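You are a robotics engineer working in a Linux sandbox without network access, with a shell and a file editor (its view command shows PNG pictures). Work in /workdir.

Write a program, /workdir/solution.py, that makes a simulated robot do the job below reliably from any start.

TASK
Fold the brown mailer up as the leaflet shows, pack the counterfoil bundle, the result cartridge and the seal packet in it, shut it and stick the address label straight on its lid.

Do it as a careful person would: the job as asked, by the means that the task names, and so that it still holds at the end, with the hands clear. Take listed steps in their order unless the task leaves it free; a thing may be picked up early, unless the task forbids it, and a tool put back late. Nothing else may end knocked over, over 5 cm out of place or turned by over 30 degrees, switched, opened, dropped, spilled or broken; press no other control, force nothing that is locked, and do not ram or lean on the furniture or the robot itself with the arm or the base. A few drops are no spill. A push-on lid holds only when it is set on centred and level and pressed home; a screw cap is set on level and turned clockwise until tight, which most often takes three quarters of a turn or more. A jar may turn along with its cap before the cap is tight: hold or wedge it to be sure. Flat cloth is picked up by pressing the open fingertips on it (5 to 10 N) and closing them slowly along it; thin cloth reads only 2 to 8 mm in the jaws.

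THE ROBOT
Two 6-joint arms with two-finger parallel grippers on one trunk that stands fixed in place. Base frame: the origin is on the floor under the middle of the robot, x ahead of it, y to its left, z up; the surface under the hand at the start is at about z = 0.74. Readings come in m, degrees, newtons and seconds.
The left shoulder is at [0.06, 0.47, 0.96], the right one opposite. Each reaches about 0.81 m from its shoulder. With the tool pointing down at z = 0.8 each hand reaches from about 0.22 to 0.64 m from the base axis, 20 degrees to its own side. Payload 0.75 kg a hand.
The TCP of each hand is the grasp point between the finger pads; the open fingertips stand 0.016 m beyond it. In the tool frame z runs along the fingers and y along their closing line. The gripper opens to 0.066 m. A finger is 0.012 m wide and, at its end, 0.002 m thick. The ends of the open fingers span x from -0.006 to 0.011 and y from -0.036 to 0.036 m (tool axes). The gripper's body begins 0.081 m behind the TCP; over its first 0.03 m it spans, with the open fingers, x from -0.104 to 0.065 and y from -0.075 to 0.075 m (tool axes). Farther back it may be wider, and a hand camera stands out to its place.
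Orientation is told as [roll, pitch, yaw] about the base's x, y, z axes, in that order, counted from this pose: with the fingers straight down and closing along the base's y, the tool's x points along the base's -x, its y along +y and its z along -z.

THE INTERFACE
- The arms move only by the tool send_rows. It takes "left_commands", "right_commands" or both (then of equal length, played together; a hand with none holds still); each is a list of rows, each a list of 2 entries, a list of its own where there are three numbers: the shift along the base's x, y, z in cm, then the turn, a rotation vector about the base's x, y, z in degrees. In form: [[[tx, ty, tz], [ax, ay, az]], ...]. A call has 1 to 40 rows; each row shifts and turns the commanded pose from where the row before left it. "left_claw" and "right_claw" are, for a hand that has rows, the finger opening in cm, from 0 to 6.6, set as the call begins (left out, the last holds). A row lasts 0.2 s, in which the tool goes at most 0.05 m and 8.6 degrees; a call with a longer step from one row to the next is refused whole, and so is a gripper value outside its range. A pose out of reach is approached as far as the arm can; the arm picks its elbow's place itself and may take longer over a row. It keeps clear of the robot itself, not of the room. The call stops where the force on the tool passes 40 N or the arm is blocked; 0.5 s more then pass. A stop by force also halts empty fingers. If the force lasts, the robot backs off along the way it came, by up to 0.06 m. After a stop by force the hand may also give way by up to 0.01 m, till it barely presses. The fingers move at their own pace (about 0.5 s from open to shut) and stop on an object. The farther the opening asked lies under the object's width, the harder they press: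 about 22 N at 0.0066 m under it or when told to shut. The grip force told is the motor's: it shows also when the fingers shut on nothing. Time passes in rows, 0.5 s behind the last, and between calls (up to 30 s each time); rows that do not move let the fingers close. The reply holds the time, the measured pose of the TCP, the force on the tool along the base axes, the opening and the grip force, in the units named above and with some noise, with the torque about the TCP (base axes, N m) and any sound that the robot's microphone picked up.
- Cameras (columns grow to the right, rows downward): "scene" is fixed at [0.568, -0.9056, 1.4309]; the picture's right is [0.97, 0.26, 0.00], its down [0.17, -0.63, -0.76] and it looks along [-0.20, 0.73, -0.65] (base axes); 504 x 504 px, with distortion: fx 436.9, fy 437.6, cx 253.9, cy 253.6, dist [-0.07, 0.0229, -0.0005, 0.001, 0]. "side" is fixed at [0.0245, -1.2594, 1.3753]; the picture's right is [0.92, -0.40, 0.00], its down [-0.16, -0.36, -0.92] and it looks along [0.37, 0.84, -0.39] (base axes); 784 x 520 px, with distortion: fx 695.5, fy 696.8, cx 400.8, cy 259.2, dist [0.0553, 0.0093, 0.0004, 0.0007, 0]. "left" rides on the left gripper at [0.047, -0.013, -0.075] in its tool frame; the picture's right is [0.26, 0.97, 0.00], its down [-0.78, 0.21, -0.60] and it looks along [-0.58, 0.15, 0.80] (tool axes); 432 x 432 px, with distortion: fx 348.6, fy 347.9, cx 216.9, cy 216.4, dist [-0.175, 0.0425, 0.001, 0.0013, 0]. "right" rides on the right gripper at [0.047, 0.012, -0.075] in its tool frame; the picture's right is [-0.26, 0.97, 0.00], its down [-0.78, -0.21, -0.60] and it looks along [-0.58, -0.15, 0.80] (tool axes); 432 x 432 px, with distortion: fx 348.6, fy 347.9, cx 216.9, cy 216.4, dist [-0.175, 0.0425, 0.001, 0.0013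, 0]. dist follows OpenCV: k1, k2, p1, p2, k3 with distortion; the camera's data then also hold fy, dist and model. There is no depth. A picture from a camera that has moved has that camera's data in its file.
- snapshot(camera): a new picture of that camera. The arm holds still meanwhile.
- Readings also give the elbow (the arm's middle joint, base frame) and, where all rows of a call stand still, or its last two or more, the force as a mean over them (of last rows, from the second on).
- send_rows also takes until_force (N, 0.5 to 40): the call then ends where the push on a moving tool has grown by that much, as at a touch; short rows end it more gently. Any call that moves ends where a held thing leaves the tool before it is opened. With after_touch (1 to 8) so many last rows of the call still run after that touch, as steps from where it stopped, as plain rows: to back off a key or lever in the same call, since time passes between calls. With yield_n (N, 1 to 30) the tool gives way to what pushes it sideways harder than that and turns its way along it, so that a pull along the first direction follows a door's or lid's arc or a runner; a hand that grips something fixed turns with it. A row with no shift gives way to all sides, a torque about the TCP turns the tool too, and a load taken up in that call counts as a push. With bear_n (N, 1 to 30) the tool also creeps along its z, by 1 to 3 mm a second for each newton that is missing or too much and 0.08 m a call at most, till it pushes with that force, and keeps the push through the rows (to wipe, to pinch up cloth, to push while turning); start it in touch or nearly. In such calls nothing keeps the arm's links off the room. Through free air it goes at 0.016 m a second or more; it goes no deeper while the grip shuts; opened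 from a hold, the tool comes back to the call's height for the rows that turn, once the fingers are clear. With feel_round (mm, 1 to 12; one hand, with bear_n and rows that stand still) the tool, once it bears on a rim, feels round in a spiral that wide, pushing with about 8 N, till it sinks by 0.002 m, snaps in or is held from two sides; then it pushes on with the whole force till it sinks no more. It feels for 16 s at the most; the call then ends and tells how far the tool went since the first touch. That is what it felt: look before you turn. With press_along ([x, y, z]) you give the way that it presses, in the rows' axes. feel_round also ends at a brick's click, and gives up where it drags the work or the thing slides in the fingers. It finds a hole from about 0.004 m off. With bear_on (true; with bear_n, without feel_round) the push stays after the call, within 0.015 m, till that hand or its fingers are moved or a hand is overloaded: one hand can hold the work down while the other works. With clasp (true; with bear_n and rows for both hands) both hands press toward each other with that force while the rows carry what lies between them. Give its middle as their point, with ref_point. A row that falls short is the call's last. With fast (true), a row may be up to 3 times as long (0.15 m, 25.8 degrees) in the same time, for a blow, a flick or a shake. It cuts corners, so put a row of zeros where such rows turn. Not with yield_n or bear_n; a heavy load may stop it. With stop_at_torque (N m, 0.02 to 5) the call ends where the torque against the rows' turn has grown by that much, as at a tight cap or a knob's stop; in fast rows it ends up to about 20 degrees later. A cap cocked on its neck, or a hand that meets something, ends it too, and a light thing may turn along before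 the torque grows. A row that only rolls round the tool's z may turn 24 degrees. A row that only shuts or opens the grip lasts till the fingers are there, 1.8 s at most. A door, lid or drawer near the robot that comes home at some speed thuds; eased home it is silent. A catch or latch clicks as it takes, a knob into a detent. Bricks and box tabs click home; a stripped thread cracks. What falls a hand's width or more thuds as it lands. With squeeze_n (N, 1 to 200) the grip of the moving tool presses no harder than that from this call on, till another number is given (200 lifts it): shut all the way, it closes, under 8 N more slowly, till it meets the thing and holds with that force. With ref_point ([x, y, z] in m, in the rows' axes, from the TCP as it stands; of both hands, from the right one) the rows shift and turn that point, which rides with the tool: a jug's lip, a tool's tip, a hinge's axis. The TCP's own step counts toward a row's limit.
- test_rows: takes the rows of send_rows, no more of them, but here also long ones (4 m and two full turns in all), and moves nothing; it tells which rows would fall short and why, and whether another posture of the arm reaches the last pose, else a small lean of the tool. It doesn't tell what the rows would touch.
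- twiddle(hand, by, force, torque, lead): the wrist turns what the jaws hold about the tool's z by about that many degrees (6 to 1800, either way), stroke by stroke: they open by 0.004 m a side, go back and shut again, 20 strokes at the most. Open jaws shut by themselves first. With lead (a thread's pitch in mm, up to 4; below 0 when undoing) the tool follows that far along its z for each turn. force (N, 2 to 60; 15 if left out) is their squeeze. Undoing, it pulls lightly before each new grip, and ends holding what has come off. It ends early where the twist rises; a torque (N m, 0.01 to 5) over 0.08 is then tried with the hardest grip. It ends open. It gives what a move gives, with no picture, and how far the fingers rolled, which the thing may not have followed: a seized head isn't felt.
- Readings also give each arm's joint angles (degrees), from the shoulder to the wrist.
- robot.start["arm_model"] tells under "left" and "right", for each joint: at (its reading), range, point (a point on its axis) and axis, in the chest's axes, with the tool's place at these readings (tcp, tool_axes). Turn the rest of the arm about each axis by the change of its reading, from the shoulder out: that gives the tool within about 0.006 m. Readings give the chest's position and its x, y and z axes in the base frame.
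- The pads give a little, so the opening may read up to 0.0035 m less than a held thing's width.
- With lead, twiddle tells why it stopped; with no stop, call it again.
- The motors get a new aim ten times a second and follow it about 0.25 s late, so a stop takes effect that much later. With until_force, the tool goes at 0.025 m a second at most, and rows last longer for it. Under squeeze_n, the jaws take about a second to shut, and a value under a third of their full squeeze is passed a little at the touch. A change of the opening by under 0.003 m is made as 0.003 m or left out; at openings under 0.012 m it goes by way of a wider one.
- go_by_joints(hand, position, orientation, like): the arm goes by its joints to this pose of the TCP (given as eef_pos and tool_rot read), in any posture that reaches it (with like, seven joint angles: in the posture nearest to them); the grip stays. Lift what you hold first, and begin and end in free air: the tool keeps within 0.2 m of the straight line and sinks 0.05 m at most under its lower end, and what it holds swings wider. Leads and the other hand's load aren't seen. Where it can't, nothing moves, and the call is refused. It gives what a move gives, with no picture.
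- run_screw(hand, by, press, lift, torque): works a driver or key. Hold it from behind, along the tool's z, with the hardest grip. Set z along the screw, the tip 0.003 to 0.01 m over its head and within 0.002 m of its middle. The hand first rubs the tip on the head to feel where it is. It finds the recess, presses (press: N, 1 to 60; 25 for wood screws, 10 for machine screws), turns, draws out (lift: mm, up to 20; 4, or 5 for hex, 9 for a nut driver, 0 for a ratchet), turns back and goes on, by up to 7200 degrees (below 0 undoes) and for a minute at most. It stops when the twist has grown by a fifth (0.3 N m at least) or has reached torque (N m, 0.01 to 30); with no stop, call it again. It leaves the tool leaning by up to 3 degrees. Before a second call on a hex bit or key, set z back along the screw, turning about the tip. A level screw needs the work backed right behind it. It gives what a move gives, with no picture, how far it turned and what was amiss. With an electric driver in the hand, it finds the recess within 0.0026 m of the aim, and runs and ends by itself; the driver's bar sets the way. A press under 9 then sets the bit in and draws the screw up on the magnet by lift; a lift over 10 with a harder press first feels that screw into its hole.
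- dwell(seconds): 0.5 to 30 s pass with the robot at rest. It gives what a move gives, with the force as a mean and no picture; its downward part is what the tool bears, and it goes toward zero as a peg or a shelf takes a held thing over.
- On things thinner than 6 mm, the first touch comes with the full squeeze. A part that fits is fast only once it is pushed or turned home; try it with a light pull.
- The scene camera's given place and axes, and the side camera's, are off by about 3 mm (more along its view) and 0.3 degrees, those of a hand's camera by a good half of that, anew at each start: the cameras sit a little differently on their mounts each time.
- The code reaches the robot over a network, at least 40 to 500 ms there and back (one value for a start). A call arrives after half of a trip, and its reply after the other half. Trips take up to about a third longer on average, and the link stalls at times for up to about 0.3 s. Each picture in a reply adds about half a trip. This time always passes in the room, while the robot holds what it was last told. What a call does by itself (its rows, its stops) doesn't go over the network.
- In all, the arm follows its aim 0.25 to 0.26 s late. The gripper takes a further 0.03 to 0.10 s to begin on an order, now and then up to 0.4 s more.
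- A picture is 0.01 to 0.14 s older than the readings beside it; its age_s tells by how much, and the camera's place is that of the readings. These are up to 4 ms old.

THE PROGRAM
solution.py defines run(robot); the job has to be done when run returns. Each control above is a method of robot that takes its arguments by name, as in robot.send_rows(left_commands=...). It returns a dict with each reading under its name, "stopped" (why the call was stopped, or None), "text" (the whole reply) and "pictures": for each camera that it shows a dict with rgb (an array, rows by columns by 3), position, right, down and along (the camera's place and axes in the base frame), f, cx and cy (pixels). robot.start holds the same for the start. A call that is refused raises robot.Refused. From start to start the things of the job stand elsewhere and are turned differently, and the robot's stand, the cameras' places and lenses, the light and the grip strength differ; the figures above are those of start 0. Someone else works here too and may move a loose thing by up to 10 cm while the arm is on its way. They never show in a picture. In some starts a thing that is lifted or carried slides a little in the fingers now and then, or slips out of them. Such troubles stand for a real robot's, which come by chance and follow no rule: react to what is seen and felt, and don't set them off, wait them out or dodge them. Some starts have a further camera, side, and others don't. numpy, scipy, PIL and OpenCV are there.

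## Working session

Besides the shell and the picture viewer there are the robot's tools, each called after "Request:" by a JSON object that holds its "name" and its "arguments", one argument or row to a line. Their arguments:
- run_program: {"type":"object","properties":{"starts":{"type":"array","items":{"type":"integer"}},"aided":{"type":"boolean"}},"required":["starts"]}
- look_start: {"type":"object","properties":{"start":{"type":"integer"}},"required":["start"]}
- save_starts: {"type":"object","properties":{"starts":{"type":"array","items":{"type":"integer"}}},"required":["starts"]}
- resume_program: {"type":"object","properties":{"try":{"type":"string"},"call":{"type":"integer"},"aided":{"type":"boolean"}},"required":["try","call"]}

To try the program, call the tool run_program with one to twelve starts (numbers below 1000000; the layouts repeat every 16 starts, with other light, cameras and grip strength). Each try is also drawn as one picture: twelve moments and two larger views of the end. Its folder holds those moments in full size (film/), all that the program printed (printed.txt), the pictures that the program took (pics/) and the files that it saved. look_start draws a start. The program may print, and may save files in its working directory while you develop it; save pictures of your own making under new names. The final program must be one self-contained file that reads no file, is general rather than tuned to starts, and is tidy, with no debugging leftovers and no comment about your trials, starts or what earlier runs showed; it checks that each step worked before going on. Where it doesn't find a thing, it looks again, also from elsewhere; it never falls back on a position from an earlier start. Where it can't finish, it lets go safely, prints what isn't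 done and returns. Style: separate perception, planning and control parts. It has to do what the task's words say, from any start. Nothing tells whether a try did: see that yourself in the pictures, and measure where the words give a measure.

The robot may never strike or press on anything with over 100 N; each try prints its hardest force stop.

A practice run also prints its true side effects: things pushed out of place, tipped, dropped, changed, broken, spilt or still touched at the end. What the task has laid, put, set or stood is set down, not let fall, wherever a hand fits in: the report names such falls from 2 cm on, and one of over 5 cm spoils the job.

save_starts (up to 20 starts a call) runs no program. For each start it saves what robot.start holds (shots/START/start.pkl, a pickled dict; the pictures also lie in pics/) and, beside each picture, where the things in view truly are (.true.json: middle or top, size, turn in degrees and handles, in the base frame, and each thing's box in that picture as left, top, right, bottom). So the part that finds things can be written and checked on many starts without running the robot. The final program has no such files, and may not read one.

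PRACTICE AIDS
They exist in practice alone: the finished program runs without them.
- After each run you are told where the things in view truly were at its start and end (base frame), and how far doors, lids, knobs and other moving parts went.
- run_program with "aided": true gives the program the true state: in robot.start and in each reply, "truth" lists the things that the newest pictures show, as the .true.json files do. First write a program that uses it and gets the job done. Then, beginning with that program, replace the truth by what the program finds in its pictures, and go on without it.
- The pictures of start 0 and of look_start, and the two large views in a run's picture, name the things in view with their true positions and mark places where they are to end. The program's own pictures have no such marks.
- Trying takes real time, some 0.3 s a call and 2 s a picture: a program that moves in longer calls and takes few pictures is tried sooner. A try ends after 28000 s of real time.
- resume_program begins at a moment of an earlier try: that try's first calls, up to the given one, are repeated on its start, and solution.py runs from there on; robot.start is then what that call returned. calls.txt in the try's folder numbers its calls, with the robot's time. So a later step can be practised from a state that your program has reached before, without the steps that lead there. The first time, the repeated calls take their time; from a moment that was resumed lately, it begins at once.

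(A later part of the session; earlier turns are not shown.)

```bash
cd /workdir && cat src/0_head.py src/1_model.py src/4_plan.py src/5_control.py
```

```text
"""Fold the brown mailer, pack the three things, shut it and stick the address label on its lid.

Lengths are in mm, angles in degrees and forces in N. Places are given in the bench frame: x to
the robot's right, y ahead of it, z up from the bench top. The mailer's own frame has its origin
under the middle of its base, x toward its right side and y toward its lid.
"""
from collections import namedtuple

import cv2
import numpy as np
from scipy.ndimage import gaussian_filter1d, map_coordinates, maximum_filter
from scipy.spatial.transform import Rotation


class Failure(Exception):
    """A step could not be done."""


# --------------------------------------------------------------------------------------------
# Geometry
# --------------------------------------------------------------------------------------------

X, Y, Z = np.eye(3)
ZERO = np.zeros(3)


def vec(*parts):
    return np.array(parts, float)


def norm(v):
    return np.linalg.norm(v, axis=-1)


def unit(v):
    v = np.asarray(v, float)
    return v / np.maximum(norm(v), 1e-12)[..., None]


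def cos_sin(angle):
    return vec(np.cos(np.radians(angle)), np.sin(np.radians(angle)))


def angle_of(x, y):
    return np.degrees(np.arctan2(y, x))


def wrapped(angle, period=360):
    return (angle + period / 2) % period - period / 2


def turn(vector):
    """Rotation matrix of a rotation vector."""
    return cv2.Rodrigues(np.radians(np.asarray(vector, float)))[0]


def turn_vector(matrix):
    return np.degrees(Rotation.from_matrix(matrix).as_rotvec())


class Pose:
    """A frame: its origin p and its axes, the columns of R."""

    def __init__(self, p, R=np.eye(3)):
        self.p, self.R = np.asarray(p, float), R

    @classmethod
    def flat(cls, x, y, yaw, z=0):
        return cls((x, y, z), turn(yaw * Z))

    @property
    def yaw(self):
        return angle_of(*self.R[:2, 0])

    def __mul__(self, inner):
        return Pose(self.p + self.R @ inner.p, self.R @ inner.R)

    def inverse(self):
        return Pose(-self.p @ self.R, self.R.T)

    def outer(self, points):
        return np.asarray(points, float) @ self.R.T + self.p

    def inner(self, points):
        return (np.asarray(points, float) - self.p) @ self.R

    def nudged(self, change):
        """This frame shifted along and turned about its own axes."""
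        return self * Pose(change[:3], turn(change[3:]))

    def change_to(self, other):
        between = self.inverse() * other
        return np.r_[between.p, turn_vector(between.R)]


def at_height(points, z):
    points = np.asarray(points, float)
    return np.concatenate([points, np.full(points.shape[:-1] + (1,), float(z))], -1)


def mirrored(half):
    return half + [(-x, y) for x, y in half[::-1]]


def along_edges(corners, spacing, closed=True):
    """Points spread along a polyline, and the line's direction at each."""
    corners = np.asarray(corners, float)
    ends = np.roll(corners, -1, 0) if closed else corners[1:]
    points, ways = [], []
    for a, b in zip(corners, ends):
        count = int(norm(b - a) / spacing)
        if count >= 2:
            points += [a + (b - a) * (k + .5) / count for k in range(count)]
            ways += [unit(b - a)] * count
    return np.array(points), np.array(ways)


def robust_fit(misfit, start, tolerance, restraint=1e-9):
    """Gauss-Newton steps in which misfits beyond a tolerance count less, and a restraint draws
    the values to zero. Gives the best values, their misfits and the Jacobian."""
    values = np.array(start, float)
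    for _ in range(2):
        off = misfit(values)
        slopes = np.array([misfit(values + d) - off for d in 1e-3 * np.eye(len(values))]).T / 1e-3
        step = np.zeros(len(values))
        for power in (.5, .5, .5, .5, .5, .5, .75, .75, 1, 1, 1, 1):
            weighted = slopes.T / (1 + ((off + slopes @ step) / tolerance)**2)**power
            step = -np.linalg.solve(weighted @ slopes + restraint * np.eye(len(values)),
                                    weighted @ off + restraint * values)
        values = values + step
    return values, misfit(values), slopes


# --------------------------------------------------------------------------------------------
# Models: the arms and the mailer
# --------------------------------------------------------------------------------------------

SIDE = {'left': -1, 'right': 1}
OTHER = {'left': 'right', 'right': 'left'}
ROBOT = Pose.flat(0, 0, 90, -740)           # the robot's base frame
UPPER_ARM, UPPER_CRANK = np.hypot(59.55, 300), angle_of(300, 59.55)
FOREARM, WRIST_TO_TCP = 300, 199.7
TIPS = Pose((4, 0, 16))                     # midway between the fingertips, seen from the TCP
FULL_OPENING = 66


def shoulder(hand):
    return vec(470 * SIDE[hand], 60, 220)


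def arm_chain(hand, q):
    """The TCP's pose for six joint angles, with a point on each joint's axis and that axis."""
    s = SIDE[hand]
    links = ((ZERO, s * Z, q[0] + 90 * s), (ZERO, Y, q[1]), (vec(59.55, 0, 300), Y, q[2] - 90),
             (FOREARM * X, s * X, q[3]), (ZERO, Y, q[4]), (ZERO, s * X, q[5]))
    frame, points, axes = Pose(shoulder(hand)), [], []
    for offset, axis, angle in links:
        frame = frame * Pose(offset, turn(axis * angle))
        points.append(frame.p)
        axes.append(frame.R @ axis)
    return frame * Pose(WRIST_TO_TCP * X, turn(90 * Y)), np.array(points), np.array(axes)


def tcp_pose(hand, q):
    return arm_chain(hand, q)[0]


def joint_angles(hand, tcp):
    """The elbow-up joint angles that put the TCP at a pose, or None where it is too far."""
    s = SIDE[hand]
    wrist = tcp.outer(-WRIST_TO_TCP * Z) - shoulder(hand)
    far = norm(wrist)
    if far > UPPER_ARM + FOREARM:
        return None
    waist = angle_of(*wrist[:2])
    rise = np.degrees(np.arccos((UPPER_ARM**2 + far**2 - FOREARM**2) / (2 * UPPER_ARM * far)))
    bend = np.degrees(np.arccos((UPPER_ARM**2 + FOREARM**2 - far**2) / (2 * UPPER_ARM * FOREARM)))
    lift = angle_of(wrist[2], norm(wrist[:2])) - rise - UPPER_CRANK
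    elbow = 180 - bend + UPPER_CRANK
    M = (turn(waist * Z) @ turn((lift + elbow - 90) * Y)).T @ tcp.R @ turn(-90 * Y)
    return vec(s * (waist - 90), lift, elbow, s * angle_of(-M[2, 0], M[1, 0]),
               np.degrees(np.arccos(np.clip(M[0, 0], -1, 1))), s * angle_of(M[0, 2], M[0, 1]))


CARD = 3
BLANK = mirrored([
    (55, 277), (64, 274.5), (70.5, 268), (73, 259), (73, 217), (77, 216), (78, 209.5), (133, 190),
    (133, 162), (126, 150), (117, 139), (105, 129.5), (92, 123), (80, 120), (85, 114), (106, 114),
    (133, 98), (133, 58), (129, 54), (133, 51.5), (155, 51.5), (156, 48), (223.5, 46),
    (223.5, -46), (156, -48), (155, -51.5), (133, -51.5), (129, -54), (133, -58), (133, -98),
    (106, -114), (85, -114), (85, -116.5), (11, -116.5), (8, -109), (3, -106)])
Panel = namedtuple('Panel', 'parent hinge out outline')  # as it lies in the flat blank


def list_panels():
    def across(parent, y, half):
        return Panel(parent, y * Y, np.sign(y) * Y, mirrored(half))

    panels = {
        'base': across(None, 0, [(88, 51.5), (88, -51.5)]),
        'front wall': across('base', -51.5, [(85, -51.5), (85, -116.5), (11, -116.5), (6, -107)]),
        'back wall': across('base', 51.5, [(85, 116.5), (85, 51.5)]),
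        'lid': across('back wall', 116.5, [(77, 216.3), (77, 116.5)]),
        'tuck flap': across('lid', 216.3, BLANK[:4] + [(73, 216.3)])}
    for side, s in SIDE.items():
        for name, parent, outline in (
                ('front ear', 'front wall',
                 [(85, -54), (129, -54), (133, -58), (133, -98), (106, -114), (85, -114)]),
                ('back ear', 'back wall',
                 [(85, 114), (106, 114), (133, 98), (133, 58), (129, 54), (85, 54)]),
                ('lid wing', 'lid', [(77, 209.8), *BLANK[7:13], (77, 119.5)]),
                ('outer wall', 'base', [(88, 51.5), (153, 51.5), (153, -51.5), (88, -51.5)]),
                ('wall top', f'{side} outer wall', [(153, 48), (160, 48), (160, -48), (153, -48)]),
                ('inner wall', f'{side} wall top', [(160, 48), (223.5, 46), (223.5, -46), (160, -48)])):
            panels[f'{side} {name}'] = Panel(parent, s * outline[0][0] * X, s * X,
                                             [(s * x, y) for x, y in outline[::s]])
    return panels


PANELS = list_panels()


def side_panels(side):
    return [f'{side} outer wall', f'{side} wall top', f'{side} inner wall']


def panel_poses(angles, place=Pose(ZERO)):
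    """For each panel, the pose that takes it from the flat blank to where these folds put it."""
    poses = {None: place * Pose(CARD / 2 * Z)}
    for name, (parent, hinge, out, _) in PANELS.items():
        fold = turn(vec(out[1], -out[0], 0) * angles.get(name, 0))
        poses[name] = poses[parent] * Pose(hinge - fold @ hinge, fold)
    return poses


# --------------------------------------------------------------------------------------------
# Planning: hand orientations and fingertip paths
# --------------------------------------------------------------------------------------------

FINGERS_DOWN = np.array([[0, -1, 0], [-1, 0, 0], [0, 0, -1.]])


class Aim(Pose):
    """Where the fingertips are to be, and the force with which they push there."""

    def __init__(self, p, R, push=ZERO):
        super().__init__(p, R)
        self.push = np.asarray(push, float)

    def within(self, frame):
        return Aim(frame.outer(self.p), frame.R @ self.R, frame.R @ self.push)

    def shifted(self, shift, push=ZERO):
        return Aim(self.p + shift, self.R, push)


def hand_axes(hand, tilt=0, lean=0, spin=0):
    """Fingers down and closing along x, the camera on the near side. Then the camera is spun
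    outward and round, and the hand's body tilted to its own side and leaned ahead."""
    s = SIDE[hand]
    return turn(-lean * X) @ turn(s * tilt * Y) @ turn(s * spin * Z) @ FINGERS_DOWN


def finger_at(point, axes, side, opening, push=ZERO):
    """The aim that puts one fingertip, the one toward side, at a point."""
    across = axes[:, 1] * np.sign(axes[:, 1] @ side)
    return Aim(point - across * opening / 2, axes, push)


def looking_at(hand, point, axes, distance):
    """The aim from which the hand's camera has a point in the middle of its picture."""
    s = SIDE[hand]
    return Aim(point - axes @ (distance * unit((-.58, -.15 * s, .8)) + (43, 12 * s, -91)), axes)


def side_wall_point(outer, knee, along=63.5):
    """Place (x, z) on the outside of the right inner wall, for the outer wall's angle and the
    sum of the two folds between the walls."""
    return (vec(88, 1.5) + 65 * cos_sin(outer) + 7 * cos_sin(outer + knee / 2)
            + along * cos_sin(outer + knee) + 1.5 * cos_sin(outer + knee - 90))


def ear_point(hand, wall, out, up):
    """A point on an upright ear of the back wall: so far out from that wall, and so far up it."""
    c, n = cos_sin(wall)
    return vec(85 * SIDE[hand], 51.5 + up * c - out * n, 1.5 + up * n + out * c)


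# --------------------------------------------------------------------------------------------
# Control: moving the fingertips along paths, with pushes
# --------------------------------------------------------------------------------------------

JOINT_STIFFNESS = np.radians(vec(150, 275, 227, 60, 116, 60)) * 1000    # N mm a degree
TOOL_DOWN = np.diag([-1., 1, -1])
ROW_LIMITS = vec(4.9, 8.5)                  # cm and degrees
PUSH_PER_ROW = 4


class Stopped(Failure):
    """The robot ended a move early."""


def sag_and_friction(q):
    """By how much the joints give under the arm's weight, and by how much they trail."""
    reach = (UPPER_ARM * cos_sin(q[1] + UPPER_CRANK)[1] + FOREARM * cos_sin(q[1] + q[2])[1]) / 1000
    return vec(0, 2.65 * reach, .2, 0, .1, 0), vec(.15, .13 + 1.6 * reach, .39, .27, .2, .15)


def swing(a, b):
    """The shortest turn that takes the fingers' direction from one pose to another."""
    axis = np.cross(a.R[:, 2], b.R[:, 2])
    return unit(axis) * angle_of(a.R[:, 2] @ b.R[:, 2], norm(axis))


class Arm:
    """One arm's readings, its aim, and the command that makes its soft joints meet that aim."""

    def __init__(self, hand, calibration, reply):
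        self.hand, self.calibration = hand, calibration
        self.read(reply)
        self.forget_aim()

    def read(self, reply):
        def reading(name):
            return np.array(reply[f'{self.hand}_{name}'], float)

        axes = Rotation.from_euler('xyz', reading('tool_rot'), degrees=True).as_matrix() @ TOOL_DOWN
        q = joint_angles(self.hand, ROBOT * Pose(1000 * reading('eef_pos'), axes))
        self.q = np.delete(reading('joint angles'), 2) if q is None else q
        self.force = ROBOT.R @ reading('contact_force')
        self.opening = 1000 * reading('grip_width')

    @property
    def tips(self):
        return self.calibration.tcp(self.hand, self.q) * TIPS

    def forget_aim(self):
        self.command = ROBOT.inverse() * tcp_pose(self.hand, self.q - sag_and_friction(self.q)[0])
        self.aim_q, self.push, self.moving = self.q, ZERO, np.zeros(6)

    @property
    def aim(self):
        tips = self.calibration.tcp(self.hand, self.aim_q) * TIPS
        return Aim(tips.p, tips.R, self.push)

    def posture(self, tips):
        """The joint readings with the fingertips at a pose, or None where they can't be."""
        q = joint_angles(self.hand,
                         self.calibration.feet[self.hand].inverse() * tips * TIPS.inverse())
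        if q is not None:
            q = q - self.calibration.joints[self.hand]
            if q[2] > 22 and 6 < q[4] < 122 and max(abs(q[3]), abs(q[5])) < 173:
                return q
        return None

    def reach(self, tips):
        q = self.posture(tips)
        if q is None:
            raise Failure(f'the {self.hand} hand cannot reach {tips.p.round()}')
        return q

    def way_to(self, goal):
        """The shift, swing and roll from the aim to a goal; the roll suits the last joint."""
        start = self.aim
        tilt = swing(start, goal)
        roll = turn_vector((turn(tilt) @ start.R).T @ goal.R)[2]
        by_joint = SIDE[self.hand] * (self.reach(goal)[5] - self.aim_q[5])
        return goal.p - start.p, tilt, by_joint + wrapped(roll - by_joint)

    def rows_needed(self, goal, step, twist):
        shift, tilt, roll = self.way_to(goal)
        return int(np.ceil(max(1, norm(shift) / step, np.hypot(norm(tilt), roll) / twist,
                               norm(goal.push - self.push) / PUSH_PER_ROW) - 1e-3))

    def rows_to(self, goal, count):
        start = self.aim
        shift, tilt, roll = self.way_to(goal)
        return [self.row(Aim(start.p + t * shift, turn(t * tilt) @ start.R @ turn(t * roll * Z),
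                             start.push + t * (goal.push - start.push)))
                for t in np.arange(1, count + 1) / count]

    def row(self, aim):
        q = self.reach(aim)
        self.moving = np.clip(self.moving + (q - self.aim_q) / .1, -1, 1)
        self.aim_q, self.push = q, aim.push
        tcp, points, axes = arm_chain(self.hand, q)
        strain = np.cross(axes, tcp.outer(TIPS.p) - points) @ aim.push / JOINT_STIFFNESS
        sag, friction = sag_and_friction(q)
        wanted = ROBOT.inverse() * tcp_pose(self.hand, q - sag + friction * self.moving + strain)
        shift = np.round((wanted.p - self.command.p) / 10, 2)
        twist = np.round(turn_vector(wanted.R @ self.command.R.T), 1)
        self.command = Pose(self.command.p + 10 * shift, turn(twist) @ self.command.R)
        return shift, twist


class Rig:
    """Both arms and the cameras."""

    def __init__(self, robot):
        self.robot, self.calibration, self.clicked = robot, Calibration(), False
        self.arms = {hand: Arm(hand, self.calibration, robot.start) for hand in SIDE}

    def read(self, reply):
        self.clicked |= 'click' in reply['text']
        for arm in self.arms.values():
            arm.read(reply)

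    def anchor(self, hand):
        """Gives a free arm a known command where it stands."""
        arm = self.arms[hand]
        arm.forget_aim()
        position = np.round(arm.command.p / 1000, 4)
        angles = Rotation.from_matrix(arm.command.R @ TOOL_DOWN).as_euler('xyz', True).round(1)
        self.read(self.robot.go_by_joints(hand=hand, position=position.tolist(),
                                          orientation=angles.tolist()))
        axes = Rotation.from_euler('xyz', angles, degrees=True).as_matrix() @ TOOL_DOWN
        arm.command = Pose(1000 * position, axes)

    def plan_rows(self, paths, step, twist):
        before = {hand: vars(self.arms[hand]).copy() for hand in paths}
        rows = {hand: [] for hand in paths}
        try:
            for k in range(max(map(len, paths.values()))):
                goals = {hand: path[min(k, len(path) - 1)] for hand, path in paths.items()}
                count = max(self.arms[hand].rows_needed(goal, step, twist)
                            for hand, goal in goals.items())
                for hand, goal in goals.items():
                    rows[hand] += self.arms[hand].rows_to(goal, count)
        except Failure:
            for hand in paths:
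                vars(self.arms[hand]).update(before[hand])
            raise
        pieces = 1 + np.max([norm(part) // ROW_LIMITS for part in rows.values()], (0, 2))
        return {hand: np.repeat(part / pieces[:, None, None], pieces.astype(int), 0).tolist()
                for hand, part in rows.items()}

    def move(self, paths, opening=None, step=30, twist=7, rest=0, **options):
        """Takes hands through their aims together, at most step and twist to a row."""
        paths = {hand: path if isinstance(path, list) else [path] for hand, path in paths.items()}
        rows = {hand: part + [[[0, 0, 0], [0, 0, 0]]] * rest
                for hand, part in self.plan_rows(paths, step, twist).items()}
        if opening is not None:
            options.update({f'{hand}_claw': float(opening) / 10 for hand in paths})
        for first in range(0, max(map(len, rows.values())), 40):
            commands = {f'{hand}_commands': part[first:first + 40] for hand, part in rows.items()}
            reply = self.robot.send_rows(**commands, **options)
            self.read(reply)
            if reply['stopped'] or 'out of reach' in reply['text']:
                for arm in self.arms.values():
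                    arm.forget_aim()
                raise Stopped(reply['stopped'] or 'a move fell short')

    def grip(self, hands, opening, **options):
        self.move({hand: self.arms[hand].aim for hand in hands}, opening, **options)

    def wait(self, seconds):
        self.read(self.robot.dwell(seconds=seconds))

    def view(self, camera):
        picture = self.robot.snapshot(camera=camera)['pictures'][camera]
        view = View(camera, picture, self.arms[camera].q if camera in SIDE else None)
        view.pose = self.calibration.camera_pose(view)
        view.bench_warmth = self.calibration.bench_warmth.get(camera, 0)
        return view
```

View /workdir/runs/057_start3/film.png

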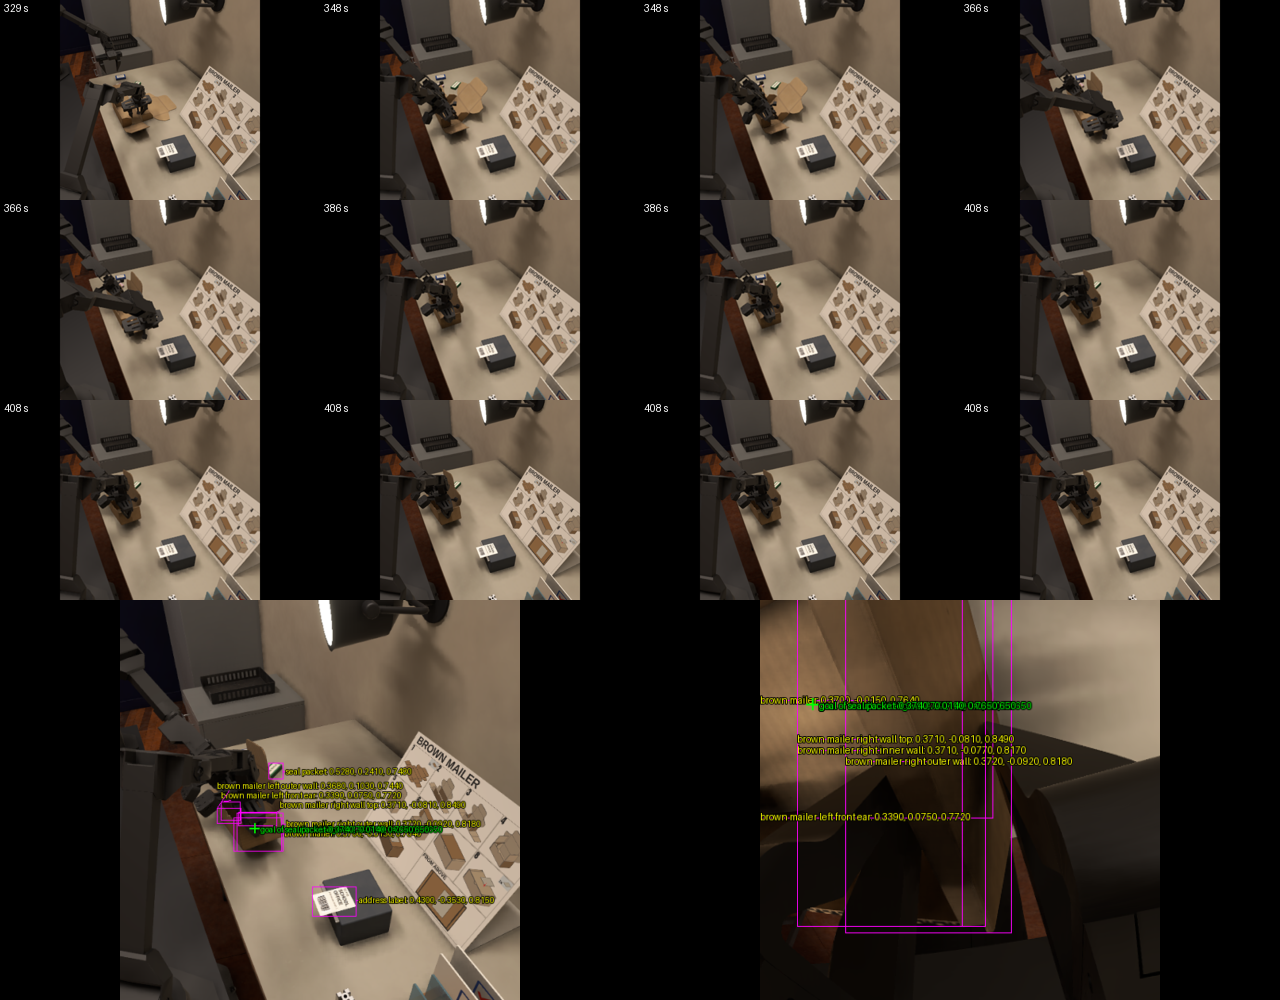

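```bash
cd /workdir && ./lg 056 194 270 | grep -v -e ' locate' -e ' rise' | cut -c1-200; ls runs/056_start3 | head -30; grep -n "def roll_side" -A48 runs/056_start3/solution.py 2>/dev/null | tail -32
```

```text
194  SEE ag0.90 err -1.6,-0.3,-0.7 bw~88 riw~4
== rollr at call 194
196 roll_side |R 79,-8,114 e2,1,-2 F4,-2,1 w16 | riw=18 row=88 rwt=9
197 roll_side |R 78,-9,99 e0,0,0 F0,0,3 w16 | riw=20 row=90 rwt=11
198 roll_side |R 72,-8,86 e-1,0,1 F3,-3,4 w45 | riw=29 rwt=26 bw=90 LID=90
199 roll_side |R 68,-8,76 e0,1,2 F3,-3,3 w54 | rbe=90 rwt=38
200 roll_side |R 64,-9,61 e-1,1,3 F2,-2,4 w60 | rwt=56
201 roll_side |R 64,-7,48 e1,1,1 F3,-3,2 w58 | rwt=74
202 roll_side |R 66,-7,40 e1,2,1 F6,-4,3 w51 | riw=27 rwt=89
203 roll_side |R 69,-7,32 e-1,2,1 F2,-2,3 w44 | riw=32 rwt=99 box=-2,377,0
204 roll_side |R 73,-6,29 e-2,1,2 F3,-3,2 w34 | riw=46
205 roll_side |R 77,-8,26 e-2,1,1 F3,-2,2 w27 | riw=59
208 roll_side |R 85,-9,11 e2,2,2 F-4,4,0 w8 | lbe=91 riw=111 rwt=69 box=-5,379,0
209 roll_side |R 85,-9,12 e-3,0,1 F-10,6,-5 w8 | box=-3,378,-1
212 roll_side |R 85,-9,10 e-1,-2,-1 F-9,5,11 w8 | box=-2,376,-1
214 roll_side |R 87,-12,3 e3,-7,-8 F-8,3,10 w13 | lbe=89 box=0,375,-1
216 roll_side |R 85,-11,9 e2,-4,-2 F-1,1,-3 w20 | riw=106
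217 roll_side |R 82,-7,90 e-1,1,0 F-1,1,-3 w40 | rlw=-2
220  SEE ag0.90 err -0.9,-0.6,-0.1 bw~90 row~80 rwt~81 riw~109
221 roll_side |R 86,-13,73 e3,-2,-3 F5,-3,0 w0 | rbe=88 riw=63 row=52 rwt=53
222 roll_side |R 84,-12,68 e2,-1,0 F0,-1,11 w0 | rwt=55
223 roll_side |R 84,-12,68 e1,-1,0 F0,1,15 w0 | bw=92
== rolll at call 224
225 hold_wall |R 80,17,72 e-5,5,24 F13,-12,27 w26 | rbe=90 riw=86 rwt=34 box=0,381,2
226 hold_wall |R 68,16,72 e-17,5,24 F-1,-1,18 w0 | rbe=92 rfe=95
232  SEE ag0.75 err 2.8,-0.6,-0.3 row~90 riw~98
233 roll_side |L -212,-15,44 e0,-1,-1 F-5,-5,3 w16 | liw=14
234 roll_side |L -80,-9,114 e-3,1,-2 F-5,-5,0 w16 | liw=20 lwt=9 rbe=94
235 roll_side |L -78,-9,100 e-1,1,1 F0,2,4 w16 | low=90
236 roll_side |L -71,-9,86 e1,1,1 F-4,-2,3 w46 | liw=32 lwt=24
237 roll_side |L -66,-8,77 e0,1,2 F-4,-3,5 w54 | liw=34 lwt=34 rbe=96 rfe=97
238 roll_side |L -63,-8,60 e0,2,2 F-5,-3,6 w62 | lwt=51
239 roll_side |L -64,-6,48 e-2,3,1 F-5,-4,3 w59 | lwt=68
240 roll_side |L -66,-6,39 e-3,4,1 F-5,-2,3 w51 | liw=32 lwt=85 rbe=98 bw=90
241 roll_side |L -69,-8,32 e-1,3,1 F-4,-3,2 w44 | lwt=98 rfe=100 box=2,383,2
242 roll_side |L -73,-8,29 e-1,3,1 F-3,-3,3 w34 | liw=46 rbe=100
243 roll_side |L -77,-9,27 e0,2,1 F-4,-3,2 w28 | liw=56
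244 roll_side |L -76,-9,24 e0,2,2 F-5,-3,3 w28 | rbe=102 rfe=102
246 roll_side |L -86,-12,11 e-6,3,2 F1,1,1 w8 | liw=110 lwt=70 rbe=104 rfe=105 LID=88 box=5,385,1
247 roll_side |L -86,-11,12 e1,2,1 F11,7,-7 w8 | rbe=106 rfe=107
252 roll_side |L -89,-16,3 e-3,-5,-8 F10,4,8 w13 | liw=104 lwt=76 box=4,383,2
253 roll_side |L -86,-13,8 e-1,-5,-3 F1,-1,-5 w12 | rbe=108 rfe=109
254 roll_side |L -86,-13,8 e-1,-5,-3 F-1,-1,0 w20 | liw=102 lwt=78
255 roll_side |L -86,-9,92 e-1,0,2 F1,0,-4 w40 | row=54
258  SEE ag0.79 err 1.1,0.5,-0.6 bw~88 low~81 lwt~81 liw~109
259 roll_side |L -86,-12,73 e-4,-3,-3 F-5,-3,2 w0 | rbe=110
260 roll_side |L -83,-10,69 e-1,-1,1 F-2,-1,8 w0 | liw=98 lwt=81
   !! ['heard: click']
261 roll_side |L -83,-10,68 e-1,-1,0 F0,1,14 w0 | liw=90 lwt=89
263 rolll |L -171,-26,131 e-2,1,1 F4,4,-2 w0 | rfe=111
264 let_go |R 68,16,72 e-14,7,24 F1,-3,22 w0 | rbe=112
265 let_go |R 79,15,71 e-11,10,23 F2,-3,21 w26 | rbe=116 rfe=117 box=-5,387,2
266 let_go |R 175,-23,130 e1,-1,0 F-3,4,-2 w26 | rfe=91 riw=66 row=52 rwt=46 box=1,382,0
269  SEE ag0.82 err -0.4,-1.3,-0.0 low~90 liw~98
== flaps at call 269
at_back.pkl
at_end.pkl
at_flaps.pkl
at_press.pkl
at_rolll.pkl
at_rollr.pkl
at_shut.pkl
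calls.txt
film
film.png
log.txt
pics
printed.txt
solution.py
tape.pkl
view172.pkl
view173.pkl
view190.pkl
view194.pkl
view220.pkl
view232.pkl
view258.pkl
view268.pkl
view269.pkl
view274.pkl
view279.pkl
view289.pkl
view300.pkl
view301.pkl
view302.pkl
1124-        self.go(hand, [poke(wall) for wall in (30, 40, 50, 60, 70, 80, 88)], step=12)
1125-        self.go(hand, inner_finger(*side_wall_point(89, 34, 34) + (2.5, 0), 30, 16), step=8)
1126-        for knee, along, tilt, slack in ((55, 38, 30, 4), (70, 41, 30, 3), (90, 44, 30, 2), (105, 46, 26, 1),
1127-                                         (120, 47, 21, 0), (135, 47, 16, 0), (147, 46, 11, 0), (158, 45, 7, 0)):
1128-            x, z = side_wall_point(90, knee, along)
1129-            opening = min(FULL_OPENING, (89.5 + slack - x) / cos_sin(tilt)[0])
1130-            self.go(hand, inner_finger(x, z, tilt, opening), opening, step=6)
1131-        self.go(hand, astride(76, 22), 29, step=5)
1132-        self.go(hand, astride(73, 9), 35, step=5)
1133-        self.go(hand, astride(78, 9), 0, rest=3)
1134-        self.go(hand, astride(84.5, 11), rest=3)
1135-        for force in (8, 16, 24, 30):
1136-            self.go(hand, astride(84.5, 11, force), rest=2)
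1137-        self.rig.grip([hand], 11)
1138-        self.go(hand, astride(84.5, 11))
1139-        self.rig.grip([hand], 20)
1140-        self.go(hand, astride(84.5, 90), 40)
1141-        self.go(hand, self.aside(hand))
1142-        self.angles.update(zip(side_panels(hand), (90, 76, 104)))
1143-        self.locate([hand], side_panels(hand))
1144-        if self.angles[f'{hand} outer wall'] < 75:
1145-            return False
1146-        self.go(hand, [self.aside(hand), astride(83.5, 90), astride(83.5, 76)], 0)
1147-        for force in (3, 8):
1148-            self.go(hand, astride(83.5, 68, force), step=3, rest=2)
1149-        self.go(hand, self.way_off(hand, vec(0, -10, 40)))
1150-        self.angles.update(zip(side_panels(hand), (89.5, 81, 98.5)))
1151-        self.locked.update(side_panels(hand), [f'{hand} front ear', f'{hand} back ear'])
1152-        return True
1153-
1154-    def aside(self, hand):
1155-        return Aim((170 * SIDE[hand], -30, 130), hand_axes(hand, 10, -3, 170))
```

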